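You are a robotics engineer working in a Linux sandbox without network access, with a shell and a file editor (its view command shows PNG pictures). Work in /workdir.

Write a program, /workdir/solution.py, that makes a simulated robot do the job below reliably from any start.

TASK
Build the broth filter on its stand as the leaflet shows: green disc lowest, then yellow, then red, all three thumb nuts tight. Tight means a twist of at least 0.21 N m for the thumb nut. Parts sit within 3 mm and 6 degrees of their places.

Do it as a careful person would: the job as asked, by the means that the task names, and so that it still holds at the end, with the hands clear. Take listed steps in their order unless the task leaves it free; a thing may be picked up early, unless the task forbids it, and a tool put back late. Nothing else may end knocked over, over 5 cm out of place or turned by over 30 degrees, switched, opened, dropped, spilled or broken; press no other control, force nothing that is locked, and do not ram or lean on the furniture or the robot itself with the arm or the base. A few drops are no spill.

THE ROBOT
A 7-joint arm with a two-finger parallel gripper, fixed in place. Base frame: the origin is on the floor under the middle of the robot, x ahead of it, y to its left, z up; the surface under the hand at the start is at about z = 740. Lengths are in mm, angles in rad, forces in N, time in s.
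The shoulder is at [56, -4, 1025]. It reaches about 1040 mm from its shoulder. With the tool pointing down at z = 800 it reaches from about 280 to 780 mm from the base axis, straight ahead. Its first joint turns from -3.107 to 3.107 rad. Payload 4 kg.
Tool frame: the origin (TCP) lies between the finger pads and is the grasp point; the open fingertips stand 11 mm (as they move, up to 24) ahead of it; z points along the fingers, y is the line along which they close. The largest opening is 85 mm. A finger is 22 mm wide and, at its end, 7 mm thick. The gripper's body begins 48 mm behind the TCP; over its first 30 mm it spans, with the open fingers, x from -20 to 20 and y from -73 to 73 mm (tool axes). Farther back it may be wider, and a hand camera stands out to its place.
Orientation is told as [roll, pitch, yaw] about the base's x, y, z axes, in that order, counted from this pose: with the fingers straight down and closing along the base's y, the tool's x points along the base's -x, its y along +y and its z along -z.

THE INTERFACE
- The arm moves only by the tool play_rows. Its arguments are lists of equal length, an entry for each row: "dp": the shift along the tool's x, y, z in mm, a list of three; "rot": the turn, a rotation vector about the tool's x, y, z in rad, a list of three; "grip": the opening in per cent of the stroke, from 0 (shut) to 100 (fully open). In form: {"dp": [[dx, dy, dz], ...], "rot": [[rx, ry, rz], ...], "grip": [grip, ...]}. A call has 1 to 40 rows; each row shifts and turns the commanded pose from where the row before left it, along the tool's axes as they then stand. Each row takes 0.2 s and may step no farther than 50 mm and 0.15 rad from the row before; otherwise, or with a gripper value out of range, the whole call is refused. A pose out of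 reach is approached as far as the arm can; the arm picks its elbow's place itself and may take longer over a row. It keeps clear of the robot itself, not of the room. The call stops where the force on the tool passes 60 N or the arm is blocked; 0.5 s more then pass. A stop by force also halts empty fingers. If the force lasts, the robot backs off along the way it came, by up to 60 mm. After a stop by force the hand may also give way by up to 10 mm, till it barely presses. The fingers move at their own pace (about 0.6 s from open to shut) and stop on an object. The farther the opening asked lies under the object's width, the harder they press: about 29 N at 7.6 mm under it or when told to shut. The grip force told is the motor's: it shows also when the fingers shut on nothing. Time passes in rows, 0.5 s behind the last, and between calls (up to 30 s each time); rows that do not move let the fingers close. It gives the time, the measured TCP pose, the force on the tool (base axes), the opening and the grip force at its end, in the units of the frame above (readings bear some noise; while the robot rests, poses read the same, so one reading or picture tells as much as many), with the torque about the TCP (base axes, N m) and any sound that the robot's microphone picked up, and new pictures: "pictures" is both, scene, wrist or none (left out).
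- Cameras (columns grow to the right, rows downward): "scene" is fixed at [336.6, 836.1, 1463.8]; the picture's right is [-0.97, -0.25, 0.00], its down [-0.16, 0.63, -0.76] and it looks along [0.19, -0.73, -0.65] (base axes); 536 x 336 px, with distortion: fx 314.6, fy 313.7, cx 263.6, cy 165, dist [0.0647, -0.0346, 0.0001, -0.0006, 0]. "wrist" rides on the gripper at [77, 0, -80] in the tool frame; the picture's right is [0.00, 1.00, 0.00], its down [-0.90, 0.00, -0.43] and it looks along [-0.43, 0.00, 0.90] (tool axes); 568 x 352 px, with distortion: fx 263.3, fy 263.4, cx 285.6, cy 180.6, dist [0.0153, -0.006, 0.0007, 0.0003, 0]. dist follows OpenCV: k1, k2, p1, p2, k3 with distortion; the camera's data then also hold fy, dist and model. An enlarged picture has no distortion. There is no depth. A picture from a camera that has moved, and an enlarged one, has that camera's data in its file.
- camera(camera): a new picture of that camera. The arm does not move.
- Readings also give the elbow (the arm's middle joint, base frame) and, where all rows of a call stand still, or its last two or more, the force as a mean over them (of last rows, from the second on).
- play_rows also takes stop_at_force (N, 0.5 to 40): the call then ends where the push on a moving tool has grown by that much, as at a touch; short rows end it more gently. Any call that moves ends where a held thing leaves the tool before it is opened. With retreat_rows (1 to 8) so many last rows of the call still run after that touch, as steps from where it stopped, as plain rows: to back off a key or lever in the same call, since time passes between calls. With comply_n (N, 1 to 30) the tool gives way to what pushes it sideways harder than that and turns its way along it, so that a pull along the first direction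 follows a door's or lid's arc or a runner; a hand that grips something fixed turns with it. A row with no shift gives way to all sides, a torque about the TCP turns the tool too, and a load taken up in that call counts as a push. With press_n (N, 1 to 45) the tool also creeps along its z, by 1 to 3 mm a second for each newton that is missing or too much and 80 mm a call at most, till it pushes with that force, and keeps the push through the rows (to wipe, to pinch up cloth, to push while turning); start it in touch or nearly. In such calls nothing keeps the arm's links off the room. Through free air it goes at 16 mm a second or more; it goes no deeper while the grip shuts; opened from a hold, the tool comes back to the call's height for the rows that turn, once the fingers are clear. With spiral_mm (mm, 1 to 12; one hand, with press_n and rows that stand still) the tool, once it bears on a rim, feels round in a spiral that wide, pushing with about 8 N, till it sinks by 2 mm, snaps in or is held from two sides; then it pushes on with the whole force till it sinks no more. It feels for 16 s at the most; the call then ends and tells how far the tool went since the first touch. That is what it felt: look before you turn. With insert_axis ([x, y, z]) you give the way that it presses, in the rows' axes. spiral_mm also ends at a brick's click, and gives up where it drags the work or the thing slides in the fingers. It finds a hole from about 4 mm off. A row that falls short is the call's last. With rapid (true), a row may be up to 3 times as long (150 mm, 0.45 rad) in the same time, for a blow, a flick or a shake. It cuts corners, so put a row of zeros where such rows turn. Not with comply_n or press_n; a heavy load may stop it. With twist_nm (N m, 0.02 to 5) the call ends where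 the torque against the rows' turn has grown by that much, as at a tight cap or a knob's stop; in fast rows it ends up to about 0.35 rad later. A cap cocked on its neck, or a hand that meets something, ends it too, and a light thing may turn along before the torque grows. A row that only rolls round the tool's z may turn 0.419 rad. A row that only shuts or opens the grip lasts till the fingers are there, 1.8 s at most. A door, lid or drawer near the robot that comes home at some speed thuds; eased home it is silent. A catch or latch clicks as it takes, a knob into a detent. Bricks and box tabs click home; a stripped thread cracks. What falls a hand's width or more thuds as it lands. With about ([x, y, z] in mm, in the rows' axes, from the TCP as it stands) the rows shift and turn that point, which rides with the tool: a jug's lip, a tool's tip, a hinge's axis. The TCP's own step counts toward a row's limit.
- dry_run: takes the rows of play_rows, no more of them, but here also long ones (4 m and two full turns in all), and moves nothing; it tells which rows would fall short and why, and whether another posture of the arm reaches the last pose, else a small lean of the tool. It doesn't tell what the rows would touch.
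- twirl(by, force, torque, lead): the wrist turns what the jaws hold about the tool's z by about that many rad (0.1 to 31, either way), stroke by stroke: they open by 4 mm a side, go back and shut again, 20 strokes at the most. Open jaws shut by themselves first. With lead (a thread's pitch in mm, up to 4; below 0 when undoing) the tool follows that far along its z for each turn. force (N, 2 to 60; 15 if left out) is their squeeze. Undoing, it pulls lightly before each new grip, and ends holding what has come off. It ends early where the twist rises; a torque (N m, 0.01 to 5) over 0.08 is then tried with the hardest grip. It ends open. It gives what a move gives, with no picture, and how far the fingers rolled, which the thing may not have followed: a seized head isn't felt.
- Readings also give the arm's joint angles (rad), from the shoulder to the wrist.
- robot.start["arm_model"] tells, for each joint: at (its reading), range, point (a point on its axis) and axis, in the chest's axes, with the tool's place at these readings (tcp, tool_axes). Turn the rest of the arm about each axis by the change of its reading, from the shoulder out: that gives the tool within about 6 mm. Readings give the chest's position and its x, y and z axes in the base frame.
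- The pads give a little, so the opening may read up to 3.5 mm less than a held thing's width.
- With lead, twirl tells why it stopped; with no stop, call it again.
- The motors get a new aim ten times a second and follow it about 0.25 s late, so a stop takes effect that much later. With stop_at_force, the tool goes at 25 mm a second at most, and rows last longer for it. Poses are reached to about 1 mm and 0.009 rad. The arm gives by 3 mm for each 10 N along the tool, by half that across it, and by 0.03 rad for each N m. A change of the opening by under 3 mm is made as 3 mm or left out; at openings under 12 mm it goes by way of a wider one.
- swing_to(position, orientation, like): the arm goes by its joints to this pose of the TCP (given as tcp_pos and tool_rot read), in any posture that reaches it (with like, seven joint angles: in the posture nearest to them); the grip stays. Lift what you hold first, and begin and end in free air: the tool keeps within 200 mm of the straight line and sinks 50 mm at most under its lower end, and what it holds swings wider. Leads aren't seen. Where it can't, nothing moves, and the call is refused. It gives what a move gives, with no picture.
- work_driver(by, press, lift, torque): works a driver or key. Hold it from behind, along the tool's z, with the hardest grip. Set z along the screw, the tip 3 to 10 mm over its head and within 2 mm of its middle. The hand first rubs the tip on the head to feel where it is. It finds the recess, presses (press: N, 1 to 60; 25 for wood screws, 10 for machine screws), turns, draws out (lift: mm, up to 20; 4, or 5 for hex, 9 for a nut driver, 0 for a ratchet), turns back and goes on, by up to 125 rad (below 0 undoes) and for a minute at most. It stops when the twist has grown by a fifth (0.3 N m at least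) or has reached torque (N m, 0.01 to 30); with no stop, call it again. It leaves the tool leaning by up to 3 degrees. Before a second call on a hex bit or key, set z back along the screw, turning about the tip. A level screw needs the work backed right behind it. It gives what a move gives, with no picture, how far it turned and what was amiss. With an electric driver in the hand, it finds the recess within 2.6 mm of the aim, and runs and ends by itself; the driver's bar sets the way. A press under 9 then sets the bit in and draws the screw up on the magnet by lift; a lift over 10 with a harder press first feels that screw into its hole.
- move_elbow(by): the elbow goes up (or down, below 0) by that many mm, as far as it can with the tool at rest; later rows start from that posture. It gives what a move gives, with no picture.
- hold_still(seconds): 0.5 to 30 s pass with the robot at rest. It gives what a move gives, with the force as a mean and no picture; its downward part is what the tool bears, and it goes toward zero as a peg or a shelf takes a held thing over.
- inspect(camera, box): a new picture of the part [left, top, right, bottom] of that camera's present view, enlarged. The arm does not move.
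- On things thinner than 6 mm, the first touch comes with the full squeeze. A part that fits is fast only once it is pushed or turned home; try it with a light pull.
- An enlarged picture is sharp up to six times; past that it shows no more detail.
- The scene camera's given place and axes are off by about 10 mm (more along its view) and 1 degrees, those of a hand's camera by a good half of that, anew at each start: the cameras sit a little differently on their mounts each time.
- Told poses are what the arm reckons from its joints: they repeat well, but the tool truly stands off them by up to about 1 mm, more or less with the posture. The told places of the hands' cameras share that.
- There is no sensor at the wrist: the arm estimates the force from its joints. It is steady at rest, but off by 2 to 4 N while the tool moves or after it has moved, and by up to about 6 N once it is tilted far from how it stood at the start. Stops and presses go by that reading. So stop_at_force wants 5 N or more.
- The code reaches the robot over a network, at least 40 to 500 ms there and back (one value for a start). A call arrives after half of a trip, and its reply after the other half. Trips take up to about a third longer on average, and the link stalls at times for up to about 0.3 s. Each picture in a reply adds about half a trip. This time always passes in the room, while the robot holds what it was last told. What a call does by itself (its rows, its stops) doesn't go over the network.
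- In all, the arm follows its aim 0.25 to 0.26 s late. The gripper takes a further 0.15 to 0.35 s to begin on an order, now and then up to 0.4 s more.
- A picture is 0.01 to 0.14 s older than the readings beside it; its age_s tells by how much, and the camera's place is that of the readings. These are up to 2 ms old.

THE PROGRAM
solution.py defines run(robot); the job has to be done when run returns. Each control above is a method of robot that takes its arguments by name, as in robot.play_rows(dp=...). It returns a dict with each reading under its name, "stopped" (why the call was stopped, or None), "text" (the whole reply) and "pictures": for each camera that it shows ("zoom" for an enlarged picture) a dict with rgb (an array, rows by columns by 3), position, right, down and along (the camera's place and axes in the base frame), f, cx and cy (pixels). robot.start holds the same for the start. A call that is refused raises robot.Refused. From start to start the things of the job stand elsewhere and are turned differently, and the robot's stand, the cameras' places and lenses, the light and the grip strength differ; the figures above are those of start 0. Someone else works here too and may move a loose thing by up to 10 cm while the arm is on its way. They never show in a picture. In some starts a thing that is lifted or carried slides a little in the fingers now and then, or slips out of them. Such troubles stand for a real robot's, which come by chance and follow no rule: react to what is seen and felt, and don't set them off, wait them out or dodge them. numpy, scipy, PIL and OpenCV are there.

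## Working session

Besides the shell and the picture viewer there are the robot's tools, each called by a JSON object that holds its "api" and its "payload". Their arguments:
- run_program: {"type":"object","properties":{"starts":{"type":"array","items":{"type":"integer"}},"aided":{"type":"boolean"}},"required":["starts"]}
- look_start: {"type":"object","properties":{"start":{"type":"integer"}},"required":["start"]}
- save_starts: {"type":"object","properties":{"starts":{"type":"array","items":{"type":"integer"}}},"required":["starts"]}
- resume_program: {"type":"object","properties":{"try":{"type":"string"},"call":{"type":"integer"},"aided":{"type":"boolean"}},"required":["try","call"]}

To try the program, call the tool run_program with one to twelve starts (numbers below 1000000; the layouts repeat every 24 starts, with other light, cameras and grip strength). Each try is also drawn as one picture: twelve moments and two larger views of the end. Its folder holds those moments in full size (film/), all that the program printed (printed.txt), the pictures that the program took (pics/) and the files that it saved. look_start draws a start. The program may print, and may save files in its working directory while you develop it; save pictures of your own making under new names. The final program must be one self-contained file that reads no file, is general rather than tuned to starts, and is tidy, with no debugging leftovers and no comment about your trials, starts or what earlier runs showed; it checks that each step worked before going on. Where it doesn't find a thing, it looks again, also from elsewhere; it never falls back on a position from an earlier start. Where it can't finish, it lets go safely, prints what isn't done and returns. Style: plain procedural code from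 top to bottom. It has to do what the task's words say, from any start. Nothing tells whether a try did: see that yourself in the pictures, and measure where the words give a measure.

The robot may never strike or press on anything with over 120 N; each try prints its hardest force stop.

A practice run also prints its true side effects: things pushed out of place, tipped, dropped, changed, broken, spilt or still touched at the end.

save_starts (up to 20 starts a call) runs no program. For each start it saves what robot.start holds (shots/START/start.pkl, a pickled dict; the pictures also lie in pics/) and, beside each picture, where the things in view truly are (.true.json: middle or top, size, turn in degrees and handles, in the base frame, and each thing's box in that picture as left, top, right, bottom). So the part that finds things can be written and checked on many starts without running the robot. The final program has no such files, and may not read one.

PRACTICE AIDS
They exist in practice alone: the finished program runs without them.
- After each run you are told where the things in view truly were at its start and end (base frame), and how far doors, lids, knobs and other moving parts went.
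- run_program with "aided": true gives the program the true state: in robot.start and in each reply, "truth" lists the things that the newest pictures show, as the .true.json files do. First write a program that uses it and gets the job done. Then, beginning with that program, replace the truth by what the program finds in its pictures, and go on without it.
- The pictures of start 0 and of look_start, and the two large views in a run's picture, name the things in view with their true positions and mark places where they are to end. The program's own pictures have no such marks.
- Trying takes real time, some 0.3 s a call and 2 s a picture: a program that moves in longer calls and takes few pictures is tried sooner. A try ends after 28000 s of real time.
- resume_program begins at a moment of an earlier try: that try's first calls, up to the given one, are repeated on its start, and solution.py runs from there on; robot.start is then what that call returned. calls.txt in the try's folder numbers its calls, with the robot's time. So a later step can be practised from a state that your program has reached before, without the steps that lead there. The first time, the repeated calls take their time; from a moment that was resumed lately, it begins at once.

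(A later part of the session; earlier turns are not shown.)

```bash
cd /workdir && cat src/e_find.py
```

```text
# ---------------------------------------------------------------- finding things

# Colours as log ratios of red to green and of green to blue, with the table's grey at zero.
HUES = {"red": (0.75, 0.03), "green": (-0.44, 0.37), "yellow": (0.16, 0.68), "blue": (-0.57, -0.41),
        "wood": (0.24, 0.37), "grey": (0.0, 0.02)}


def layers_of(view):
    """A picture's lightness and its likeness to each colour, and where the fingers leave it free."""
    rows, columns = view.rgb.shape[:2]
    pixels = np.stack(np.meshgrid(np.arange(1.5, columns, 4), np.arange(1.5, rows, 4)), -1)
    rays = np.dstack([(pixels - view.centre) / view.focal, np.ones(pixels.shape[:2])])
    free = cv2.resize(in_sight(view, apply(eye_of(view), 400 * rays)).astype(np.float32), (columns, rows))
    tone = np.log(cv2.GaussianBlur(view.rgb.astype(np.float32), (0, 0), 0.6) + 6)
    tone -= np.median(tone[free > 0.5][::7], axis=0)
    hue = cv2.GaussianBlur(tone[..., :2] - tone[..., 1:], (0, 0), 0.7)
    layers = {name: np.exp(-((hue - np.float32(at)) ** 2).sum(-1) / (2 * 0.17 ** 2)) for name, at in HUES.items()}
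    layers["light"] = np.clip(tone.mean(-1), -2.2, 0.7)
    layers["plate"] = layers["grey"] * np.clip(2 - np.abs(layers["light"] + 0.68) / 0.2, 0, 1)
    return layers, free


def chart_of(views, middle, reach, step):
    """A square map round a place, onto which the views are laid at any height."""
    ticks = np.arange(-reach, reach + step, step)
    return Record(views=views, layers=[layers_of(view) for view in views], step=step, laid={},
                  places=np.stack(np.meshgrid(middle[0] + ticks, middle[1] + ticks), -1))


def laid(chart, layer, height):
    """The sum of the views' layers on the level plane at a height, and how many views see each place."""
    if (layer, height) not in chart.laid:
        (x, y), total = chart.places[0, 0], 0
        plane = np.array([[chart.step, 0, x], [0, chart.step, y], [0, 0, TABLE + height], [0, 0, 1]])
        for view, (layers, free) in zip(chart.views, chart.layers):
            lens = np.array([[view.focal[0], 0, view.centre[0]], [0, view.focal[1], view.centre[1]], [0, 0, 1]])
            total = total + cv2.warpPerspective(
                np.dstack([layers[layer] * free, free]), lens @ inverse(eye_of(view))[:3] @ plane,
                chart.places.shape[:2], flags=cv2.INTER_LINEAR | cv2.WARP_INVERSE_MAP)
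        chart.laid[layer, height] = total
    return chart.laid[layer, height]


def offsets_of(chart, reach):
    """The offsets from a stencil's middle, as complex numbers."""
    ticks = np.arange(-np.ceil(reach / chart.step) - 1, np.ceil(reach / chart.step) + 2) * chart.step
    return ticks[None, :] + 1j * ticks[:, None]


def mean_under(chart, layer, height, stencil):
    """For each place, a layer's mean under a stencil; not a number where too little of it is seen."""
    sums = laid(chart, layer, height)
    stencil = (stencil / stencil.sum()).astype(np.float32)
    total = cv2.filter2D(sums, -1, stencil, borderType=cv2.BORDER_CONSTANT)
    covered = cv2.filter2D(np.minimum(sums[..., 1], 1), -1, stencil, borderType=cv2.BORDER_CONSTANT)
    return np.where(covered > 0.7, total[..., 0] / np.maximum(total[..., 1], 0.1), np.nan)


def band(chart, layer, height, inner, outer):
    """A layer's mean between two radii round each place."""
    at = offsets_of(chart, outer)
    stencil = np.clip(np.minimum(np.abs(at) - inner + (inner == 0) * 9, outer - np.abs(at)) / chart.step + 0.5, 0, 1)
    return mean_under(chart, layer, height, stencil)


def rim(chart, height, radius):
    """How much of a circle round each place shows as an edge."""
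    sums = laid(chart, "light", height)
    light = sums[..., 0] / np.maximum(sums[..., 1], 0.1)
    slope = (cv2.Sobel(light, -1, 1, 0) + 1j * cv2.Sobel(light, -1, 0, 1)) / 8
    edge = slope ** 2 / (np.abs(slope) ** 2 + 0.03 ** 2)
    at = offsets_of(chart, radius + 4)
    stencil = np.exp(-0.5 * ((np.abs(at) - radius) / chart.step) ** 2)
    stencil = stencil * np.exp(2j * np.angle(at)) / stencil.sum()
    return cv2.filter2D(edge.real, -1, stencil.real) + cv2.filter2D(edge.imag, -1, stencil.imag)


def three_ears(chart, ear):
    """From a map of single ears: the weakest of three round each place, and the heading of one."""
    headings, scores = np.radians(np.arange(0, 120, 2)), []
    ear = cv2.dilate(np.nan_to_num(ear, nan=0).astype(np.float32), np.ones((3, 3), np.uint8))
    for heading in headings:
        steps = np.round(apply(turn(Z * heading), RODS) / chart.step).astype(int)
        scores.append(np.min([np.roll(ear, (-y, -x), (0, 1)) for x, y, _ in steps], axis=0))
    return np.max(scores, axis=0), headings[np.argmax(scores, axis=0)]


def oblong(chart, layer, height, length, width):
    """How well a rectangle of a layer stands out round each place, and the heading of its length."""
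    at, scores = offsets_of(chart, np.hypot(length, width) / 2 + 30), []
    headings = np.radians(np.arange(0, 180, 6))
    for heading in headings:
        local = at * np.exp(-1j * heading)
        outside = np.maximum(np.abs(local.real) - length / 2, np.abs(local.imag) - width / 2)
        inner = np.minimum(mean_under(chart, layer, height, outside < 0),
                           mean_under(chart, layer, height, (outside < 0) & (outside > -16)))
        scores.append(inner - mean_under(chart, layer, height, (outside > 0) & (outside < 20)))
    scores = np.nan_to_num(scores, nan=-1)
    return scores.max(0), headings[scores.argmax(0)]


def likeness(chart, kind, floor):
    """For each place, how much it looks like a part standing at height floor (1 is clearly), and its heading."""
    def mean(layer, height, inner, outer):
        return band(chart, layer, floor + height, inner, outer)

    heading = np.zeros(chart.places.shape[:2])
    if kind in ("green", "yellow", "red"):
        signs = [(mean(kind, 24, 31, 37) - mean(kind, 13, 0, 20)) / 0.35, mean("grey", 13, 0, 16) / 0.4]
    elif kind == "ring":
        wall = mean("light", 12, 33, 41)
        signs = [(mean("light", 2, 0, 20) - wall) / 0.45, (mean("light", 9, 52, 60) - wall) / 0.45,
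                 mean("grey", 12, 33, 41) / 0.5]
    elif kind == "hopper":
        ear, heading = three_ears(chart, mean("blue", 22, 6, 11))
        signs = [mean("blue", 50, 33, 43) / 0.5, ear / 0.35]
    elif kind == "funnel":
        top = mean("light", 11, 6.5, 10.5)
        ear, heading = three_ears(chart, top - np.maximum(mean("light", 10, 0, 3.5), mean("light", 4, 16, 21)))
        signs = [ear / 0.2, (mean("light", 18, 8, 35) - mean("light", 5, 44, 60)) / 0.2]
    elif kind == "beaker":
        inside = mean("light", 82, 20, 27)
        signs = [rim(chart, floor + 82, 29.5) / 0.45, (mean("light", 82, 29, 33) - inside) / 0.12,
                 mean("grey", 82, 0, 36) / 0.6, (inside + 1.4) / 0.4]
    elif kind == "sleeve":
        top = mean("light", 85, 6, 8.5)
        signs = [(top - mean("light", 85, 0, 3)) / 0.6, (top + 0.9) / 0.4]
    elif kind == "stand":
        signs, heading = oblong(chart, "plate", floor + PLATE_TOP, 160, 180)
        signs = [signs / 0.4]
    else:
        signs, heading = oblong(chart, "wood", floor + BLOCK_TOP, *BLOCK)
        signs = [signs / 0.4]
    signs = np.nan_to_num(signs, nan=0)
    return np.minimum(signs.min(0), 1.3) * (0.8 + 0.1 * np.clip(signs[0], 0, 4)), heading


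def candidates(chart, kind, floor=0.0, least=0.5):
    """The likeliest places of a kind of part, best first, as (likeness, pose)."""
    score, heading = likeness(chart, kind, floor)
    size = 2 * int((18 if kind == "sleeve" else 50) / chart.step) + 1
    score = score.astype(np.float32)
    peaks = np.nonzero((score >= cv2.dilate(score, np.ones((size, size), np.uint8))) & (score > least))
    found = [(score[at], shift([*chart.places[at], TABLE + floor]) @ turn(Z * heading[at])) for at in zip(*peaks)]
    return sorted(found, key=lambda one: -one[0])


def best_views(views, kind, pose, count):
    """Those views that show most of a part, nearest first."""
    cloud = apply(pose, SHAPES[kind].cloud)
    worth = [in_sight(view, cloud).mean() ** 3 * view.focal[0] / np.linalg.norm(eye_of(view)[:3, 3] - pose[:3, 3])
             for view in views]
    return [views[i] for i in np.argsort(worth)[::-1][:count] if worth[i] > 0.3 * max(worth)]


def fit_standing(views, kind, pose, reach):
    """The pose of a part that stands upright within reach of a pose, and how well its edges fit."""
    spin = 0.1 if kind in ("funnel", "hopper", "stand") else 0
    if kind != "stand" or reach < 8:
        pose = best_shift(views[0], kind, pose, reach)
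    for blur in (2.5, 1.0) if spin else ():
        trials = np.array([pose @ shift([x * blur, y * blur, 0]) @ turn(Z * a * blur / 70)
                           for x in range(-4, 5) for y in range(-4, 5) for a in range(-4, 5)])
        pose = trials[sum(edge_scores(view, kind, pose, trials, 0.7 * blur) for view in views).argmax()]
    return fit(views, kind, pose, [3, 3, 0, 0, 0, spin])


def is_taken(pose, radius, others):
    """Whether a round part at a pose would lie within one of some other things."""
    for other in others:
        local = apply(inverse(other.pose), pose[:3, 3])
        if other.kind == "block":
            inside = np.all(np.abs(local[:2]) < np.array(BLOCK) / 2 + radius * 0.3) and local[2] < BLOCK_TOP / 2
        else:
            part = SHAPES[other.kind]
            inside = (np.linalg.norm(part.cloud[:, :2] - local[:2], axis=1).min() < 0.75 * radius
                      or any(np.linalg.norm((local - b.at)[:2]) < b.outline[:, 0].max() for b in part.bodies))
        if inside:
            return True
    return False


def spot(chart, kind, known, count):
    """Up to count things of a kind that a chart shows besides the known ones."""
    block = [thing for thing in known if thing.kind == "block"]
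    found = []
    for floor in (0.0, BLOCK_TOP) if block and kind == "sleeve" else (0.0,):
        enough = len(found) + count + 4
        for score, pose in candidates(chart, kind, floor):
            on_block = is_taken(shift(-Z * floor) @ pose, 0, block)
            if (not 250 < np.linalg.norm(pose[:2, 3]) < 980 or (floor > 0 and not on_block)
                    or is_taken(pose, 9 if kind == "sleeve" else 30, known)):
                continue
            guesses = [pose @ turn(Z * half) @ shift(-X * 15) for half in (0, np.pi)] if kind == "stand" else [pose]
            for guess in guesses:
                views = best_views(chart.views, kind, guess, 3)
                guess, quality = fit_standing(views, kind, guess, 2 * chart.step + 2) if kind != "block" else (guess, 1)
                found.append(loose(kind, guess, worth=score * quality))
            if len(found) >= enough:
                break
    chosen = []
    for thing in sorted(found, key=lambda thing: -thing.worth):
        if len(chosen) < count and thing.worth > 0.33 and not is_taken(thing.pose, 14, chosen):
            chosen.append(thing)
    return chosen


# ---------------------------------------------------------------- finding things that lie anyhow

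TILTS = {"sleeve": (0, 90), "beaker": (0, 90, 180), "hopper": (0, 25, 100, 180), "funnel": (0, 25, 155, 180),
         "nut": (0, 30, 60, 90, 120, 150, 180)}


def size_of(kind):
    return np.hypot(SHAPES[kind].radius, SHAPES[kind].height / 2)


def flipped(kind, pose):
    """The pose of a part that lies in the same place the other way up."""
    return pose @ shift(Z * SHAPES[kind].height) @ turn(X * np.pi)


def point_under(view, pixel, height):
    eye = eye_of(view)
    ray = eye[:3, :3] @ np.r_[(pixel - view.centre) / view.focal, 1]
    return eye[:3, 3] + ray * (height - eye[2, 3]) / min(ray[2], -0.05)


def floors_at(point):
    """The heights of the level tops that a thing may rest on round a point."""
    if point[2] > TABLE + 70:
        return [point[2]]
    floors = [TABLE]
    for thing in things_of("block") + things_of("stand"):
        local = apply(inverse(thing.pose), point)[:2]
        if thing.kind == "block":
            top, outside = BLOCK_TOP, (np.abs(local) - np.array(BLOCK) / 2).max()
        else:
            top, outside = PLATE_TOP, (np.abs(local - PLATE_CORNERS.mean(0)[:2]) - [80, 90]).max()
        floors = floors * int(outside > -24) + [TABLE + top] * int(outside < 12)
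    return floors


def strangers(view, kind):
    """Places where a photo shows something of a part's size that no known thing accounts for, with a score."""
    free = layers_of(view)[1]
    for thing in now.things:
        for body in SHAPES[thing.kind].bodies:
            rims = np.vstack([body.at + circle(radius + 2, height, 16) for radius, height in body.outline])
            pixels = np.clip(project(view, apply(thing.pose, rims)), -4000, 4000).astype(np.int32)
            cv2.fillConvexPoly(free, cv2.convexHull(pixels), 0)
    du, dv = slopes_of(view, 1)
    strength = (du ** 2 + dv ** 2).sum(-1)
    weight = cv2.erode(free, np.ones((3, 3))) / (strength + max(0.04, 40 * np.median(strength)))
    middle = point_under(view, view.centre, TABLE)
    sigma = 0.5 * size_of(kind) * view.focal[0] / np.linalg.norm(middle - eye_of(view)[:3, 3])
    uu, uv, vv = (cv2.GaussianBlur((a * b).sum(-1) * weight, (0, 0), sigma) for a, b in ((du, du), (du, dv), (dv, dv)))
    corner = (uu + vv) / 2 - np.hypot((uu - vv) / 2, uv)
    peaks = (corner >= cv2.dilate(corner, np.ones((2 * int(1.5 * sigma) + 1,) * 2))) & (corner > 0.02)
    alone = corner - 0.9 * cv2.GaussianBlur(corner, (0, 0), 4 * sigma)
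    found = []
    for at in zip(*np.nonzero(peaks)):
        point = point_under(view, np.array(at[::-1], float), TABLE + 0.4 * size_of(kind))
        outside = (now.area[:, :2] @ point[:2] + now.area[:, 2]).max()
        if outside < 190 and 240 < np.linalg.norm(point[:2]) < 1000:
            found.append((alone[at] * (1 - max(0, outside) / 500), point))
    return sorted(found, key=lambda one: -one[0])


def has_its_colour(view, kind, pose, table):
    """Whether a picture shows a part's colour where it would lie; table is the tone of the bare table."""
    radius, low, high = {"washer": (8, 2, 6), "nut": (10, 7, 14), "ring": (39, 4, 14), "hopper": (35, 10, 40),
                         "funnel": (33, 5, 20), "beaker": (25, 20, 70), "sleeve": (6, 10, 75)}.get(kind, (34, 6, 20))
    points = apply(pose, np.vstack([circle(radius, height, 24) for height in (low, high)]))
    points = points[in_sight(view, points)]
    if len(points) < 12:
        return False
    tone = np.median(sample(np.log(view.rgb.astype(np.float32) + 6), project(view, points)), axis=0) - table
    hue = tone[:2] - tone[1:]
    nearest = min(HUES, key=lambda name: np.linalg.norm(hue - HUES[name]))
    if kind in ("green", "yellow", "red", "hopper"):
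        return nearest == {"hopper": "blue"}.get(kind, kind)
    low, high = {"washer": (-0.25, 9), "funnel": (-0.25, 9), "nut": (-9, -0.15), "ring": (-9, -0.3)}.get(kind, (-9, 9))
    return nearest in ("grey", "wood") and low < tone.mean() < high


def match(view, kind, point, reach):
    """The attitude and place at which a part fits a picture best round a point, and how well its edges fit."""
    size, guesses = size_of(kind), []
    ticks = np.linspace(-reach, reach, 11)
    shifts = np.array([shift([x, y, 0]) for x in ticks for y in ticks])
    for floor in floors_at(point):
        place = point_under(view, project(view, point), floor + 0.4 * size) if point[2] > floor else point
        for tilt in np.radians(TILTS.get(kind, (0, 30, 60, 90))):
            count = max(1, round((16 if size > 30 else 12) * np.sin(tilt)))
            for heading in np.arange(count) * 2 * np.pi / count:
                for spin in np.radians(range(0, 120, 60 if count > 1 else 12) if kind in EARED else [0]):
                    pose = turn(Z * heading) @ turn(Y * tilt) @ turn(Z * spin)
                    pose = rested(kind, shift(place - middle_of(kind, pose)) @ pose, floor)
                    scores = edge_scores(view, kind, pose, shifts @ pose, max(0.13 * reach, 0.09 * size))
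                    guesses.append((scores.max(), count == 1, shifts[scores.argmax()] @ pose, floor))
    guesses.sort(key=lambda guess: -guess[0])
    best = (-1, None)
    for _, level, pose, floor in guesses[:5] + [guess for guess in guesses[5:] if guess[1]][:3]:
        spreads = [0.17 * size] * 2 + [0] + [0 if level else 0.16] * 2 + [0.16 * (kind in EARED or not level)]
        pose, score = home_in(view, kind, pose, np.eye(4), spreads, floor)
        best = max(best, (score + 0.04 * level, pose), key=lambda one: one[0])
    return flipped(kind, best[1]) if kind in SYMMETRIC and best[1][2, 2] < 0 else best[1], best[0]
```

```bash
cd /workdir && cat src/f_look.py src/g_grasp.py
```

```text
# ---------------------------------------------------------------- looking round

FAN_STEP = np.radians(20)
BIG = ("red", "green", "yellow", "hopper", "funnel", "block", "stand", "ring", "beaker", "sleeve")


def azimuth_of(point):
    return np.arctan2(point[1] - now.shoulder[1], point[0] - now.shoulder[0])


def widen_area(things):
    """Adds things to the area that is known to be free of walls."""
    now.spread = np.vstack([now.spread] + [apply(t.pose, SHAPES[t.kind].cloud)[::3, :2] for t in things])
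    base = circle(220, 0, 12)[:, :2] + now.shoulder[:2]
    now.area = ConvexHull(np.vstack([now.spread, base])).equations


def overview_pose(azimuth):
    out = apply(turn(Z * azimuth), X * 430)
    return shift(now.shoulder * [1, 1, 0] + out + Z * (TABLE + 400)) @ hand_axes(azimuth, 0.54)


def outlooks(target, distances, count, lowest=0.0):
    """Safe tool poses from which the camera sees a point, from ways as different as may be."""
    points, options = obstacles(), []
    for distance in distances:
        for swivel in np.radians([0, 45, -45, 85, -85, 120, -120]):
            for pitch in (0.44, 0.7, 0.15):
                axes = hand_axes(azimuth_of(target) + swivel, pitch)
                pose = shift(target - apply(axes @ CAMERA, [0, -0.1 * distance, distance])) @ axes
                q = posture(pose)
                if (q is not None and pose[2, 3] > lowest and overhang(pose, now.gap) < 30
                        and clearance(pose, now.gap, points, q, load_points()) > 35):
                    options.append(pose)
    chosen = options[:1]
    while chosen and len(chosen) < min(count, len(options)):
        chosen.append(max(options, key=lambda p: min(np.linalg.norm(turn_between(p, c)) for c in chosen)))
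    return sorted(chosen, key=lambda p: posture(p)[6])


def landmarks(views):
    """Rough places of the parts that are the easiest to see."""
    chart, found = chart_of(views, now.shoulder + X * 250, 800, 3.0), []
    for kind in ("red", "green", "yellow", "hopper", "ring"):
        free = [pose for _, pose in candidates(chart, kind, least=0.7)
                if 250 < np.linalg.norm(pose[:2, 3]) < 980 and not is_taken(pose, 40, found)]
        found += [loose(kind, pose) for pose in free[:NEEDED[kind]]]
    return found


def sweep():
    """Photos from above, over as wide a fan as the things that they show."""
    views, visited, wanted = [], [], [round(azimuth_of(now.pose[:3, 3]) / FAN_STEP)]
    while wanted:
        visited.append(min(wanted, key=lambda k: abs(k * FAN_STEP - azimuth_of(now.pose[:3, 3]))))
        travel(overview_pose(visited[-1] * FAN_STEP))
        views.append(photo())
        marks = landmarks(views)
        steps = [azimuth_of(mark.pose[:3, 3]) / FAN_STEP for mark in marks] or [0]
        wanted = [k for k in range(int(np.ceil(min(steps) - 0.8)), int(max(steps) + 10.3) - 9) if k not in visited]
    return views, marks


def align_camera(views, marks):
    """Corrects the camera's place on the hand so that all views agree on where the parts are."""
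    sightings = []
    for i, mark in enumerate(marks):
        for view in views:
            if mark.kind != "hopper" and in_sight(view, apply(mark.pose, SHAPES[mark.kind].cloud)).all():
                pose, quality = fit_standing([view], mark.kind, mark.pose, 28)
                if quality > 0.35:
                    sightings.append((i, view, project(view, pose[:3, 3] + Z * 17)))

    def errors(unknowns):
        now.mount = shift(unknowns[:3]) @ turn(unknowns[3:6] / 500)
        places = [mark.pose[:3, 3] + [*moved, 17] for mark, moved in zip(marks, unknowns[6:].reshape(-1, 2))]
        return np.concatenate([project(view, places[i]) - pixel for i, view, pixel in sightings] + [unknowns / 40])

    errors(least_squares(errors, np.zeros(6 + 2 * len(marks)), loss="soft_l1", f_scale=0.4).x)
    now.doubt = 1.5


def take_stock(views, kinds, middle, reach):
    """Adds the things of some kinds that are still missing and that the views show round a place."""
    fine, coarse = chart_of(views, middle, reach, 2.0), chart_of(views, middle, reach, 5.0)
    for kind in kinds:
        if missing(kind):
            now.things += spot(coarse if kind in ("stand", "block") else fine, kind, now.things, missing(kind))


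def set_stand(pose):
    """Notes where the stand is, with all that sits on it."""
    now.stand.pose = pose
    for thing in now.things:
        if thing.seat is not None:
            thing.pose = pose @ thing.seat


def study_stand():
    """Measures the stand from several sides, and with it the camera's place once more."""
    views = []
    for pose in outlooks(apply(now.stand.pose, Z * 215), (270, 240, 320), 4):
        travel(pose)
        views.append(close_up(apply(now.stand.pose, SHAPES["stand"].cloud), 5))
    pose, _ = fit_standing(views, "stand", now.stand.pose, 20)
    for _ in range(3):
        pose, quality = fit(views, "stand", pose, [2, 2, 0, 0.001, 0.001, 0.02], None, [1, 1, 1] + [0.003] * 3)
    if quality < 0.25:
        raise Trouble("the stand could not be measured")
    set_stand(pose)


def look_at(kind, pose, margin):
    return close_up(apply(pose, SHAPES[kind].cloud), margin)


def missing(kind):
    return NEEDED.get(kind, 1) - len(things_of(kind))


def proposals(view, kind, least):
    """Where a photo may show a missing part, likeliest first."""
    places = [point for score, point in strangers(view, kind) if score > least][:14 if size_of(kind) < 30 else 6]
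    if kind in BIG:
        chart = chart_of([view], point_under(view, view.centre, TABLE), 400, 2.0)
        places = [middle_of(kind, thing.pose) for thing in spot(chart, kind, now.things, 2)] + places
    return places


def confirm(thing, first):
    """Looks at a find from a second side and fits it to both views. Tells whether they agree."""
    kind, pose, level = thing.kind, thing.pose, abs(thing.pose[2, 2]) > 0.9999
    second = look_at(kind, pose, 12)
    pose = best_shift(second, kind, pose, 5)
    tilting = 0 if level else 0.1
    for _ in range(3):
        pose = fit([first, second], kind, pose, [3, 3, 2, tilting, tilting, 0.1], shift(middle_of(kind, pose)))[0]
    thing.pose = shift(Z * (thing.pose[2, 3] - pose[2, 3]) * (level and pose[2, 3] < TABLE + 70)) @ pose
    return min(edge_scores(view, kind, pose, pose[None], 0.4)[0] for view in (first, second)) > 0.36


def search_from(pose, kinds, least, places=()):
    """Adds the missing things of some kinds that are seen from a pose and then again from another side."""
    travel(pose)
    view, finds = photo(), []
    table = np.median(np.log(view.rgb[::4, ::4].reshape(-1, 3) + 6.0), axis=0)
    for point in list(places) + proposals(view, kinds[0], least):
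        wanted = [kind for kind in kinds if missing(kind) > sum(thing.kind == kind for thing, _ in finds)]
        if wanted and not any(np.linalg.norm(middle_of(t.kind, t.pose) - point) < size_of(t.kind) for t, _ in finds):
            reach = 6 + 0.6 * size_of(wanted[0])
            zoom = close_up(point[None], reach + size_of(wanted[0]) + 6)
            matches = [(kind, *match(zoom, kind, point, reach)) for kind in wanted]
            matches = [m for m in matches if m[2] > 0.45 and has_its_colour(view, m[0], m[1], table)
                       and not is_known(m[0], m[1], now.things + [thing for thing, _ in finds])]
            if matches:
                finds.append((loose(*max(matches, key=lambda m: m[2])[:2]), zoom))
    if finds:
        middle = np.mean([thing.pose[:3, 3] for thing, _ in finds], axis=0)
        others = outlooks(middle, (400, 460, 340), 4, TABLE + 200) or [pose]
        travel(max(others, key=lambda other: min(np.linalg.norm((other @ CAMERA - pose @ CAMERA)[:3, 3]), 220)
                   - 20 * np.linalg.norm(turn_between(pose, other))))
        found = [thing for thing, zoom in finds if confirm(thing, zoom)]
        now.things += found
        widen_area(found)


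def is_known(kind, pose, things):
    return any(np.linalg.norm(middle_of(kind, pose) - middle_of(t.kind, t.pose)) < 14 for t in things if t.kind in NEEDED)


def hunt(kind, far):
    """Looks for a missing part round where it was last seen, and if far is set over all the table."""
    near = now.last_seen.get(kind, (things_of("block") + [now.stand])[0].pose[:3, 3])
    grid = np.stack(np.meshgrid(np.arange(-700, 900, 200.0), np.arange(-800, 900, 200.0), [TABLE]), -1).reshape(-1, 3)
    grid = grid[cKDTree(now.spread).query(grid[:, :2])[0] < 120]
    targets = [near] + sorted(grid, key=lambda point: np.linalg.norm(point - near)) * far
    tops = [middle_of(t.kind, t.pose)[2] + SHAPES[t.kind].height / 2 for t in now.things
            if t.seat is not None and apart(t.pose, now.stand.pose) < 20]
    places = [now.stand.pose[:3, 3] * [1, 1, 0] + Z * (max(tops) - 3)] if tops and kind in BIG else []
    before = missing(kind)
    for number, target in enumerate(targets):
        on_stand = places if number == 0 and apart(shift(near), now.stand.pose) < 130 else []
        for pose in outlooks(target, (400, 460, 340), 1 if number else 3, TABLE + 200):
            search_from(pose, (kind,), 0.08 if size_of(kind) < 30 else 0.015, on_stand)
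            if missing(kind) < before:
                return True
    return False


def find_stand():
    """Measures the stand anew, and looks for it round its place if it has been moved."""
    try:
        return study_stand()
    except Trouble:
        views = []
    for pose in outlooks(now.stand.pose[:3, 3], (520, 480), 3, TABLE + 340):
        travel(pose)
        views.append(photo())
    for view in views:
        view.covers = []
    for found in spot(chart_of(views, now.stand.pose[:3, 3], 300, 5.0), "stand", [], 1):
        set_stand(found.pose)
    study_stand()


def survey():
    """Finds the things on the table and calibrates the hand's camera on them."""
    move(shift(Z * max(0, TABLE + 400 - now.pose[2, 3])) @ now.pose)
    swing(overview_pose(round(azimuth_of(now.pose[:3, 3]) / FAN_STEP) * FAN_STEP))
    views, marks = sweep()
    if len(marks) < 3:
        raise Trouble("the parts were not found")
    widen_area(marks)
    middle = np.mean([mark.pose[:3, 3] for mark in marks], axis=0)
    for pose in outlooks(middle, (480, 440), 3, TABLE + 320):
        travel(pose)
        views.append(photo())
    align_camera(views, marks)
    take_stock(views, BIG, now.shoulder + X * 250, 800)
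    widen_area(now.things)
    if not things_of("stand"):
        raise Trouble("the stand was not found")
    now.stand = things_of("stand")[0]
    study_stand()
    for block in things_of("block"):
        for pose in outlooks(block.pose[:3, 3], (400, 460), 1, TABLE + 200):
            search_from(pose, ("washer", "nut"), 0.17)


# ---------------------------------------------------------------- choosing grasps

def grip(width, opening, tip, waist, offset=0.0, roll=0.0, pitch=0.0):
    """How a part is taken: the heights on it of the fingertips and of the pinch, and for a wall its radius."""
    return Record(width=width, opening=opening, tip=tip, waist=waist, offset=offset, roll=roll, pitch=pitch)


GRIPS = {"sleeve": grip(18, 40, 50, 60, pitch=-0.7), "beaker": grip(64, 82, 60, 60), "funnel": grip(72, 85, 13, 19),
         "green": grip(72, 85, 12, 15), "yellow": grip(72, 85, 12, 15), "red": grip(72, 85, 12, 15),
         "ring": grip(6.5, 22, 11.6, 13, offset=38.2), "hopper": grip(5, 22, 37, 46, offset=35.1, roll=0.245),
         "washer": grip(22, 33, 0.5, 4), "nut": grip(28, 40, 6.5, 10.5)}
SWIVEL = 0.83
ON_RODS = {"sleeve": 0.0, "washer": 0.0, "nut": 0.0, "funnel": 0.0, "hopper": 11.0}


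def grasp_of(kind, side, lean):
    """The tool's pose in a part's frame, with the camera toward the part's x and the pads centred on the part."""
    hold = GRIPS[kind]
    pitch = hold.pitch + lean
    slope, bite = abs(np.tan(pitch)) + 1e-6, min(15, 0.6 * (SHAPES[kind].height - hold.tip))
    from_corner = (min(bite / slope, 22 / np.cos(pitch) - bite * slope) - bite * slope) / 2
    tip = [np.sign(pitch) * (11 * np.cos(pitch) - from_corner), side * hold.offset, hold.tip + 11 * abs(np.sin(pitch))]
    return shift(tip) @ turn(-X * side * hold.roll) @ hand_axes(0, pitch) @ shift(-Z * tip_reach(hold.width))


def hand_cost(poses, gap, points):
    """How ill the hand fits at some poses: out of reach, near things, or out toward a wall."""
    cost = 0.0
    for pose in poses:
        q = posture(pose)
        if q is None or apply(pose, hand_corners(gap))[:, 2].min() < TABLE:
            return np.inf
        room = clearance(pose, gap, points, q)
        if room < 1.5:
            return np.inf
        cost = max(cost, max(0, 18 - room) ** 2 / 25 + max(0, overhang(pose, gap) - 25) ** 2 / 70
                   + 0.15 * q[6] ** 2 + 0.5 * q[4] ** 2 + 20 * max(0, 0.45 - q[3]))
    return cost


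def entry_height(kind, seat):
    """How far over its seat a part begins to bear on the rods or on what lies under it."""
    return ROD_TOP - ON_RODS[kind] - seat[2, 3] if kind in ON_RODS else 6.0 if kind == "beaker" else 7.5


def wrench_heading(seat):
    """The hand's heading at a nut's rod that keeps both fingers as far from the hopper as can be."""
    heading = heading_of(now.stand.pose) + np.arctan2(seat[1, 3], seat[0, 3])
    return heading if np.cos(heading - azimuth_of((now.stand.pose @ seat)[:3, 3])) > 0 else heading + np.pi


def best_seating(kind, seat, in_hand, points):
    """The cost of seating a part that is held so, and the seat turned as suits the hand best."""
    spins = np.radians(np.arange(0, 360, 120 if kind in EARED else 10))
    entry, options = entry_height(kind, seat), []
    heights = (0, entry / 2, entry + 25)
    if kind == "nut":
        spins = [wrench_heading(seat) + SWIVEL - heading_of(now.stand.pose @ seat @ inverse(in_hand))]
        heights = (entry, entry + 25)
    for spin in spins:
        pose = now.stand.pose @ seat @ turn(Z * spin) @ inverse(in_hand)
        way = [shift(Z * up) @ pose for up in heights]
        options.append((hand_cost(way, GRIPS[kind].opening, points), seat @ turn(Z * spin)))
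    return min(options, key=lambda option: option[0])


def choose_grasp(thing, seat):
    """The best tool pose in an upright thing's frame, and whether it serves to seat the thing as well."""
    kind, points, picks = thing.kind, obstacles([thing]), []
    for lean in (0, 0.14, -0.14, 0.28, -0.28, 0.45, -0.45, 0.62, -0.62):
        for side in (1, -1) if GRIPS[kind].offset else (1,):
            for spin in range(0, 360, 10):
                grasp = turn(Z * np.radians(spin)) @ grasp_of(kind, side, lean)
                way = [thing.pose @ grasp, shift(Z * 45) @ thing.pose @ grasp]
                cost = hand_cost(way, GRIPS[kind].opening, points) + 14 * abs(lean)
                cost += sum(8 for tried in thing.tried if is_near(grasp, tried, 40))
                if cost < np.inf:
                    picks.append((cost, grasp, (lean, side, spin % 120 if kind in EARED else 0)))
    if not picks:
        raise Trouble(f"the {kind} cannot be reached")
    picks.sort(key=lambda pick: pick[0])
    best, seatings = (picks[0][0] + 14, picks[0][1], False), {}
    for cost, grasp, hold in picks:
        if cost < best[0] and abs(hold[0]) <= (0 if kind == "nut" else 0.3):
            if hold not in seatings:
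                seatings[hold] = best_seating(kind, seat, inverse(grasp), points)[0]
            if cost + seatings[hold] < best[0]:
                best = (cost + seatings[hold], grasp, True)
    return best[1:]


def righting_grasp(thing):
    """The best tool pose, in the frame of a thing that does not stand upright, for setting it upright."""
    kind, hold, points, picks = thing.kind, GRIPS[thing.kind], obstacles([thing]), []
    own = apply(thing.pose, SHAPES[kind].cloud)
    for pose in [thing.pose] + [flipped(kind, thing.pose)] * int(kind in SYMMETRIC and tilt_of(thing.pose) > 1.2):
        axis, over = pose[:3, 2], tilt_of(pose) > 2.8
        waist = apply(pose, Z * (SHAPES[kind].height - hold.waist if over and hold.waist > 30 else hold.waist))
        for heading in np.arctan2(axis[1], axis[0]) + np.arange(0, 2 * np.pi, np.pi / 8 if over else np.pi):
            for pitch, side in product(np.arange(-1.05, 1.1, 0.15), (1, -1) if hold.offset else (0,)):
                axes = hand_axes(heading, pitch)
                lean = np.arccos(np.clip(-axes[:3, 2] @ axis, -1, 1))
                for depth, aside in product((8, 5, 2.5), (0, 4, -4, 7, -7)):
                    tool = shift(waist) @ axes @ shift([aside, side * hold.offset, depth - tip_reach(hold.width)])
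                    cost = (6 * pitch ** 2 + 6 * min(lean, 1) ** 2 + 25 * max(0, lean - 0.8) + 25 / depth ** 2
                            + aside ** 2 / 16 + sum(8 for tried in thing.tried if is_near(pose @ tried, tool, 20)))
                    picks.append((cost, tool, pose))
    best = (np.inf, None, None)
    for cost, tool, pose in sorted(picks, key=lambda pick: pick[0]):
        way = [tool @ shift(-Z * back) for back in (0, 12, 30)]
        if cost < best[0] and min(clearance(step, hold.opening, own) for step in way) > 1:
            best = min(best, (cost + hand_cost(way, hold.opening, points), tool, pose), key=lambda pick: pick[0])
    if best[1] is None:
        raise Trouble(f"the {kind} cannot be reached as it lies")
    thing.pose = best[2]
    return inverse(thing.pose) @ best[1]


def putting_down(place):
    """The tool's pose that puts the held thing on a place of the table, as nearly upright as the hand allows."""
    kind, points, options = now.held.kind, obstacles(), []
    for spin in np.radians(np.arange(0, 360, 15)):
        upright = turn(Z * spin) @ inverse(now.in_hand)
        lean = np.pi - tilt_of(upright)
        for allowed in {min(lean, most) for most in (0.6, 0.8, 0.95, 1.1)}:
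            pose = turn(unit(np.cross(upright[:3, 2], -Z)) * (lean - allowed)) @ upright
            part = pose @ now.in_hand
            pose = rested(kind, shift(place[:3, 3] - middle_of(kind, part)) @ part, TABLE) @ inverse(now.in_hand)
            corners = np.vstack([hand_corners(GRIPS[kind].width), hand_corners(GRIPS[kind].opening)])
            drop = max(0, TABLE + 0.5 - apply(pose, corners)[:, 2].min())
            pose = shift(Z * drop) @ pose
            cost = hand_cost([pose, shift(Z * 45) @ pose], GRIPS[kind].opening, points)
            options.append((cost + 60 * (lean - allowed) + drop, pose))
    cost, pose = min(options, key=lambda option: option[0])
    if cost == np.inf:
        raise Trouble(f"the {kind} cannot be put down")
    return pose


def free_place(thing):
    """A pose on the table, among the places where the parts lay, that is clear and easy to reach."""
    points, table = obstacles([thing]), ConvexHull(now.spread).equations
    grid = np.stack(np.meshgrid(np.arange(-600, 800, 15.0), np.arange(-800, 800, 15.0)), -1).reshape(-1, 2)
    grid = grid[(grid @ table[:, :2].T + table[:, 2]).max(1) < -SHAPES[thing.kind].radius - 20]
    room = cKDTree(points[:, :2]).query(grid)[0] - SHAPES[thing.kind].radius
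    tall = cKDTree(apply(now.stand.pose, RODS)[:, :2]).query(grid)[0]
    span = np.linalg.norm(grid - now.shoulder[:2], axis=1)
    cost = (3 * np.maximum(0, 70 - room) + np.maximum(0, 170 - tall) + np.maximum(0, np.abs(span - 510) - 70)
            + 0.05 * np.linalg.norm(grid - thing.pose[:2, 3], axis=1))
    return shift([*grid[cost.argmin()], TABLE])
```

```bash
cd /workdir && cat src/h_skills.py src/i_nuts.py src/z_run.py
```

```text
# ---------------------------------------------------------------- picking and placing


def sight(thing, reach):
    """Measures a loose thing anew. Tells whether it is still about where it was."""
    kind, view = thing.kind, look_at(thing.kind, thing.pose, reach + 3)
    pose, quality = fit_standing([view], kind, thing.pose, reach)
    if quality > 0.2:
        thing.pose = pose
    return quality > 0.2


def check_hold():
    """Raises Trouble where the fingers no longer hold the thing."""
    thing, width = now.held, GRIPS[now.held.kind].width
    if not max(1.0, width - 5.5) < now.gap < width + 5:
        now.held, thing.pose = None, now.pose @ now.in_hand
        forget(thing)
        raise Trouble(f"the {thing.kind} is not in the fingers")


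def measure_hold(view=None):
    """Measures how the held thing lies in the fingers. Only a clear turn in them is believed."""
    check_hold()
    kind, pose = now.held.kind, now.pose @ now.in_hand
    size = max(SHAPES[kind].radius, SHAPES[kind].height / 2)
    view = view or look_at(kind, pose, 12)
    pose = fit([view], kind, pose, [0.1, 1, 0.1, 0, 0, 0], now.pose)[0]
    guesses = [best_shift(view, kind, pose, 9, (now.pose[:3, 0], now.pose[:3, 2])),
               home_in(view, kind, pose, now.pose, [3, 0.3, 3, 0, 0.15, 0])[0]]
    for _ in range(2):
        pivot = shift(middle_of(kind, pose) - now.pose[:3, 3]) @ now.pose
        fits = [fit([view], kind, guess, [2, 0.7, 1, 0.01, 0.06, 0.06 if kind in EARED else 0.005], pivot)
                for guess in guesses]
        guesses = [pose for pose, _ in fits]
    pose, quality = fits[1] if fits[1][1] > fits[0][1] + 0.06 else fits[0]
    if np.linalg.norm(turn_between(now.pose @ now.as_taken, pose)) * size < 1.3:
        taken = now.pose @ now.as_taken
        pose = shift(middle_of(kind, pose) - middle_of(kind, taken)) @ taken
        pose, quality = fit([view], kind, pose, [2, 0.7, 1, 0, 0, 0], now.pose)
    now.in_hand = inverse(now.pose) @ pose
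    return quality


def pick(thing, seat):
    """Takes a thing. Tells whether it is held in a way that serves to seat it."""
    kind, hold = thing.kind, GRIPS[thing.kind]
    if tilt_of(thing.pose) < 0.25:
        grasp, serves = choose_grasp(thing, seat)
        back = Z * (SHAPES[kind].height - hold.tip + 8)
    else:
        grasp, serves = righting_grasp(thing), False
        back = -(thing.pose @ grasp)[:3, 2] * (30 if size_of(kind) < 30 or hold.offset else 50)
    thing.tried.append(grasp)
    now.opening = hold.opening
    near = shift(back) @ thing.pose @ grasp
    over = raised(near, near[2, 3] + 32)
    travel(near if over is None else over)
    for reach in (min(20, 3 + 0.5 * size_of(kind)), 3):
        if not sight(thing, reach):
            forget(thing)
            raise Trouble(f"the {kind} is not where it was")
        if reach > 3:
            move(shift(back) @ thing.pose @ grasp)
    if feel_to(thing.pose @ grasp, 9) and not is_near(now.pose, thing.pose @ grasp, 2):
        move(shift(back) @ now.aim)
        raise Trouble(f"the fingers met something beside the {kind}")
    set_gap(0)
    now.held = thing
    now.in_hand = now.as_taken = inverse(now.pose) @ thing.pose
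    check_hold()
    if kind == "sleeve" and abs(thing.pose[2, 3] - TABLE - BLOCK_TOP) < 4:
        now.things.append(loose("peg", thing.pose))
    rise(35, 15.0)
    measure_hold()
    return serves


def let_go():
    """Opens the fingers where the held thing now rests, and draws the hand up."""
    thing, hold, now.held = now.held, GRIPS[now.held.kind], None
    thing.pose, thing.tried = now.pose @ now.in_hand, []
    set_gap(min(hold.opening, hold.width + 13))
    rise(SHAPES[thing.kind].height - hold.tip + 25, 25.0)


def set_down():
    """Puts the held thing on a free place of the table, upright if the hold allows."""
    thing = now.held
    place = free_place(thing)
    travel(shift(Z * 30) @ putting_down(place))
    measure_hold()
    move(shift(Z * 8) @ putting_down(place))
    feel_to(shift(-Z * 0.5) @ putting_down(place), 7, 4.0)
    let_go()
    if tilt_of(thing.pose) > 0.5:
        forget(thing)
    thing.pose = shift([*middle_of(thing.kind, thing.pose)[:2], TABLE]) @ turn(Z * heading_of(thing.pose))


def sight_seat(kind, seat, reach):
    """Measures anew what the held thing is to go onto, and corrects the stand's place by it."""
    below = [t for t in now.things if t.seat is not None and t.kind != "sleeve"]
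    if kind in ON_RODS:
        mark, local = "rods", np.eye(4)
        shown = np.vstack([np.array(RODS) + Z * h for h in (ROD_TOP, ROD_TOP - 25)])
    elif kind == "beaker":
        mark, local, shown = "stand", np.eye(4), circle(60, PLATE_TOP, 12)
    else:
        top = max(below, key=lambda t: t.seat[2, 3])
        mark, local, shown = top.kind, top.seat, apply(top.seat, circle(42, SHAPES[top.kind].height, 12))
    held = apply(now.pose @ now.in_hand, SHAPES[kind].cloud)
    view = close_up(np.vstack([apply(now.stand.pose, shown), held]), 9)
    measure_hold(view)
    pose = best_shift(view, mark, now.stand.pose @ local, reach)
    pose, quality = fit([view], mark, pose, [2, 2, 0, 0, 0, 0.01 if kind in EARED else 0])
    if quality < 0.15:
        raise Trouble("the stand is not where it was")
    set_stand(pose @ inverse(local))


def seat_held(seat):
    """Brings the held thing over its seat and lowers it till it rests there. Returns the seat as it is turned."""
    kind, entry = now.held.kind, entry_height(now.held.kind, seat)
    cost, seat = best_seating(kind, seat, now.in_hand, obstacles())
    if cost == np.inf:
        raise Trouble(f"the {kind} cannot be seated as it is held")

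    def over(height):
        return now.stand.pose @ shift(Z * height) @ seat @ inverse(now.in_hand)

    def height():
        return (now.pose @ now.in_hand)[2, 3] - (now.stand.pose @ seat)[2, 3]

    travel(over(entry + 25))
    for _ in range(3):
        sight_seat(kind, seat, 5)
        if is_near(now.aim, over(entry + 25), 3):
            break
        move(over(entry + 25))
    move(over(entry + 12))
    move(over(entry + 4))
    feel_to(over(entry - (5.5 if kind == "nut" else 9)), 8, 3.0)
    if height() > entry - 2.8:
        play([now.aim] * 2, press_n=8, spiral_mm=5, insert_axis=(-now.pose[2, :3]).tolist())
        now.aim = now.pose
    if height() < entry - 2.8 and kind != "nut" and height() > 0.5:
        feel_to(over(-3), 13, 5.0)
    if height() > (entry - 2.8 if kind == "nut" else 3):
        raise Trouble(f"the {kind} did not go down to its seat")
    return seat


def sits(kind, seat, least):
    """Whether a look shows a part on its seat."""
    place = now.stand.pose @ seat
    view = look_at(kind, place, 8)
    pose, quality = fit([view], kind, best_shift(view, kind, place, 2), [2, 2, 1, 0.03, 0.03, 0])
    off = np.linalg.norm(middle_of(kind, pose) - middle_of(kind, place))
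    return quality > least and off < 3 and tilt_of(pose) < 0.04 + 1 / size_of(kind)


# ---------------------------------------------------------------- the thumb nuts

LEAD = 1.35 / (2 * np.pi)
NUT_SEAT = PLATE_TOP + 231.0
NUT_OPEN = 35.0
TWIST = 0.3


def wrench_pose(nut, swivel, rise=0.0):
    """The tool's pose at a nut on its rod, at a height that serves all along the thread."""
    place = apply(now.stand.pose, [*nut.seat[:2, 3], NUT_SEAT + 1.0 + rise]) + nut.offset
    return shift(place) @ turn(Z * (wrench_heading(nut.seat) + swivel)) @ grasp_of("nut", 1, 0)


def roll_rows(nut, start, end):
    return [wrench_pose(nut, swivel) for swivel in np.linspace(start, end, int(abs(end - start) / 0.23) + 2)[1:]]


def sight_nut(nut, reach):
    """Measures a nut on its rod from both ends of a stroke. Returns how far it is over its washer."""
    hopper, views = things_of("hopper")[0], []
    shown = np.vstack([apply(t.pose, SHAPES[t.kind].cloud) for t in (nut, hopper)])
    rise = max(0.0, now.aim[2, 3] - wrench_pose(nut, 0)[2, 3])
    if now.opening != NUT_OPEN:
        set_gap(NUT_OPEN)
    for swivel in (-SWIVEL, SWIVEL):
        if not is_near(now.aim, wrench_pose(nut, swivel, rise), 6):
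            move(wrench_pose(nut, swivel, rise))
        views.append(close_up(shown, 5))
    pose = best_shift(views[1], "hopper", hopper.pose, 5)
    for _ in range(2):
        pose, quality = fit(views, "hopper", pose, [2, 2, 1, 0.002, 0.002, 0.02])
    if quality < 0.2:
        raise Trouble("the stand is not where it was")
    stand = pose @ inverse(hopper.seat)
    set_stand(shift([*stand[:2, 3], TABLE]) @ turn(Z * heading_of(stand)))
    seen = best_shift(views[1], "nut", stand @ nut.seat, reach, (Z, now.pose[:3, 1] * 1.5 / reach))
    for _ in range(2):
        seen, quality = fit(views, "nut", seen, [1.5, 1.5, 1.5, 0, 0, 0])
    if quality < 0.22:
        raise Trouble("the nut is not on its rod")
    nut.seat[2, 3] = (inverse(stand) @ seen)[2, 3]
    nut.pose = now.stand.pose @ nut.seat
    nut.offset = (seen[:3, 3] - nut.pose[:3, 3]) * [1, 1, 0]
    return nut.seat[2, 3] - NUT_SEAT


def check_nut(stopped=None):
    if stopped or not 24 < now.gap < 31:
        raise Trouble("the fingers lost the nut on its rod")


def turn_on(nut, strokes):
    """Turns a nut on by some strokes, which are short so that the fingers clear the hopper. Ends holding it."""
    forth, back = roll_rows(nut, SWIVEL, -SWIVEL), roll_rows(nut, -SWIVEL, SWIVEL)
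    move(back[-1])
    for done in range(0, strokes, 2):
        count, skip = min(2, strokes - done), 0 if done else 1 + len(back)
        poses = ([forth[-1]] + back + [back[-1]] + forth) * count
        gaps = ([NUT_OPEN] * (1 + len(back)) + [0.0] * (1 + len(forth))) * count
        check_nut(play(poses[skip:], gaps[skip:]))


def run_down(nut):
    """Turns a nut down its thread till it meets its washer, but no farther: one nut alone would tilt the hopper."""
    for _ in range(6):
        strokes = min(16, round((sight_nut(nut, 3) - 0.2) / (2 * SWIVEL * LEAD)))
        if strokes > 0:
            turn_on(nut, strokes)
            nut.seat[2, 3] -= strokes * 2 * SWIVEL * LEAD
            nut.pose = now.stand.pose @ nut.seat
        if strokes < 5:
            return
    raise Trouble("a nut does not go down its thread")


def start_nut(seat):
    """Gives the held nut its first turn on the rod, and leaves it there."""
    nut, rod = now.held, now.stand.pose @ seat
    play([rod @ shift(-Z * LEAD * angle) @ turn(-Z * angle) @ inverse(rod) @ now.aim
          for angle in np.linspace(0, 2 * SWIVEL, 15)[1:]])
    nut.seat, nut.offset = shift([*seat[:2, 3], ROD_TOP - 6]), np.zeros(3)
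    now.held, nut.pose = None, now.stand.pose @ nut.seat
    return nut


def leave_nut():
    set_gap(NUT_OPEN)
    rise(26)


def holds_twist(nut):
    """Takes a nut anew and tries to turn it on. Tells whether it withstood the twist."""
    back = roll_rows(nut, -SWIVEL, SWIVEL)
    check_nut(play([now.aim] + back + [back[-1]], [NUT_OPEN] * (1 + len(back)) + [0.0]))
    stopped = play(roll_rows(nut, SWIVEL, -SWIVEL), twist_nm=TWIST)
    check_nut()
    return bool(stopped)


def tighten():
    """Draws the nuts down in turn, till all three withstand the twist one after the other."""
    nuts, in_a_row = [nut for nut in things_of("nut") if nut.seat is not None], 0
    for visit in range(24):
        nut = nuts[visit % 3]
        travel(wrench_pose(nut, -SWIVEL, 22))
        sight_nut(nut, 2.5)
        turn_on(nut, 2 if visit < 3 else 1)
        in_a_row = in_a_row + 1 if holds_twist(nut) else 0
        leave_nut()
        if in_a_row == 3:
            return
    raise Trouble("the nuts did not get tight")


# ---------------------------------------------------------------- the job

def begin(robot):
    vars(now).clear()
    now.robot, now.things, now.last_seen, now.held, now.in_hand = robot, [], {}, None, None
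    now.mount, now.doubt, now.opening = np.eye(4), 10.0, STROKE
    now.spread, now.area = np.zeros((0, 2)), np.array([[1.0, 0, -2000]])
    note(robot.start)
    learn_arm(robot.start)
    now.lens = view_of(robot.start["pictures"]["wrist"])


def steps():
    """The parts in the order of the leaflet, each with its seat in the stand's frame."""
    order = [("sleeve", rod + Z * PLATE_TOP) for rod in RODS] + [("beaker", Z * RECESS_FLOOR)]
    level = PLATE_TOP + 85
    for kind in ("funnel", "green", "yellow", "red"):
        order += [(kind, Z * level), ("ring", Z * (level + 18.3))]
        level += 29
    order.append(("hopper", Z * level))
    order += [("washer", rod + Z * (level + 21.3)) for rod in RODS] + [("nut", rod + Z * NUT_SEAT) for rod in RODS]
    return [(kind, shift(place)) for kind, place in order]


def back_off():
    """Goes straight up till the hand and its load are over the things near them."""
    points = obstacles()
    near = points[np.linalg.norm(points[:, :2] - now.pose[:2, 3], axis=1) < 110, 2]
    hand = hand_corners(now.gap) if now.held is None else np.vstack([hand_corners(now.gap), load_points()])
    if now.held is None and now.opening == 0:
        set_gap(now.gap + 8)
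    rise(max(20, near.max(initial=TABLE + 40) + 20 - apply(now.pose, hand)[:, 2].min()))


def look_again(place):
    """Checks the stand and the loose things round a place, and looks for those that have gone."""
    if apart(place, now.stand.pose) < 200:
        find_stand()
    near = [t for t in now.things if t.kind in GRIPS and t.seat is None and t is not now.held
            and apart(t.pose, place) < 150]
    for pose in outlooks(place[:3, 3] * [1, 1, 0] + Z * TABLE, (400, 460, 340), 2, TABLE + 200) if near else ():
        if near:
            travel(pose)
            near = [thing for thing in near if not sight(thing, 6)]
    for thing in near:
        forget(thing)
        hunt(thing.kind, False)


def is_in_place(kind, seat, least):
    """Whether a part is seen on its seat from one of two sides."""
    for pose in outlooks(middle_of(kind, now.stand.pose @ seat), (260, 300, 220), 2):
        travel(pose)
        if sits(kind, seat, least):
            return True
    return False


def take(kind, seat):
    """Gets a part of a kind into the fingers, so that it can be seated."""
    for _ in range(5):
        if not any(thing.seat is None for thing in things_of(kind)) and not hunt(kind, True):
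            raise Trouble(f"no {kind} was found")
        thing = min((t for t in things_of(kind) if t.seat is None),
                    key=lambda t: apart(t.pose, shift(now.shoulder)) + 300 * len(t.tried))
        if pick(thing, seat):
            return
        set_down()
    raise Trouble(f"the {kind} could not be taken in a way that serves")


def put(seat):
    """Seats the held thing and checks that it is there."""
    thing, seat = now.held, seat_held(seat)
    if thing.kind == "nut":
        start_nut(seat)
        run_down(thing)
        return leave_nut()
    let_go()
    thing.seat, thing.pose = seat, now.stand.pose @ seat
    if not sits(thing.kind, seat, 0.15) and not is_in_place(thing.kind, seat, 0.15):
        forget(thing)
        raise Trouble(f"the {thing.kind} is not on its seat")


def recover(kind, seat, attempt):
    """Gets clear after a mishap and takes in how things are now. Tells whether the part is in place after all."""
    place = now.pose
    back_off()
    for thing in things_of(kind):
        if thing.seat is not None and apart(thing.seat, seat) < 5 and abs(thing.seat[2, 3] - seat[2, 3]) < 14:
            find_stand()
            return resume_nut(thing)
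    if now.held is not None and attempt % 2:
        set_down()
    look_again(place)
    if missing(kind) and apart(place, now.stand.pose @ seat) < 60 and kind != "nut" and is_in_place(kind, seat, 0.3):
        now.things.append(loose(kind, now.stand.pose @ seat))
        now.things[-1].seat = seat
        return True
    return False


def resume_nut(nut):
    """Goes on with a nut that was started on its rod. Tells whether it is there and has gone down."""
    now.opening = NUT_OPEN
    travel(wrench_pose(nut, -SWIVEL, 22))
    try:
        run_down(nut)
    except Trouble:
        forget(nut)
        return False
    finally:
        leave_nut()
    return True


def carry_out(kind, seat):
    """Does one step of the leaflet, with new attempts after mishaps."""
    for attempt in range(7):
        try:
            if attempt and recover(kind, seat, attempt - 1):
                return
            if now.held is None:
                take(kind, seat)
            return put(seat)
        except Trouble as trouble:
            print(f"{kind}: {trouble}")
    raise Trouble(f"the {kind} could not be put in place")


def persist(task, *arguments):
    """Runs a task, and after a mishap gets clear and runs it again."""
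    for _ in range(2):
        try:
            return task(*arguments)
        except Trouble as trouble:
            print(trouble)
            back_off()
            if hasattr(now, "stand") and task is not survey:
                find_stand()
    return task(*arguments)


def withdraw():
    """Puts down what is held and takes the hand clear of everything."""
    try:
        back_off()
        if now.held is not None:
            set_down()
        travel(overview_pose(azimuth_of(now.pose[:3, 3])))
    except Trouble as trouble:
        print(f"The hand could not be parked: {trouble}")


def run(robot):
    begin(robot)
    left = steps()
    try:
        persist(survey)
        while left:
            carry_out(*left[0])
            left.pop(0)
        persist(tighten)
        print("The filter is built and all three nuts are tight.")
    except (Trouble, robot.Refused) as trouble:
        print(f"Stopped: {trouble}. Not done: {''.join(kind + ', ' for kind, _ in left)}tightening the nuts.")
    withdraw()
```

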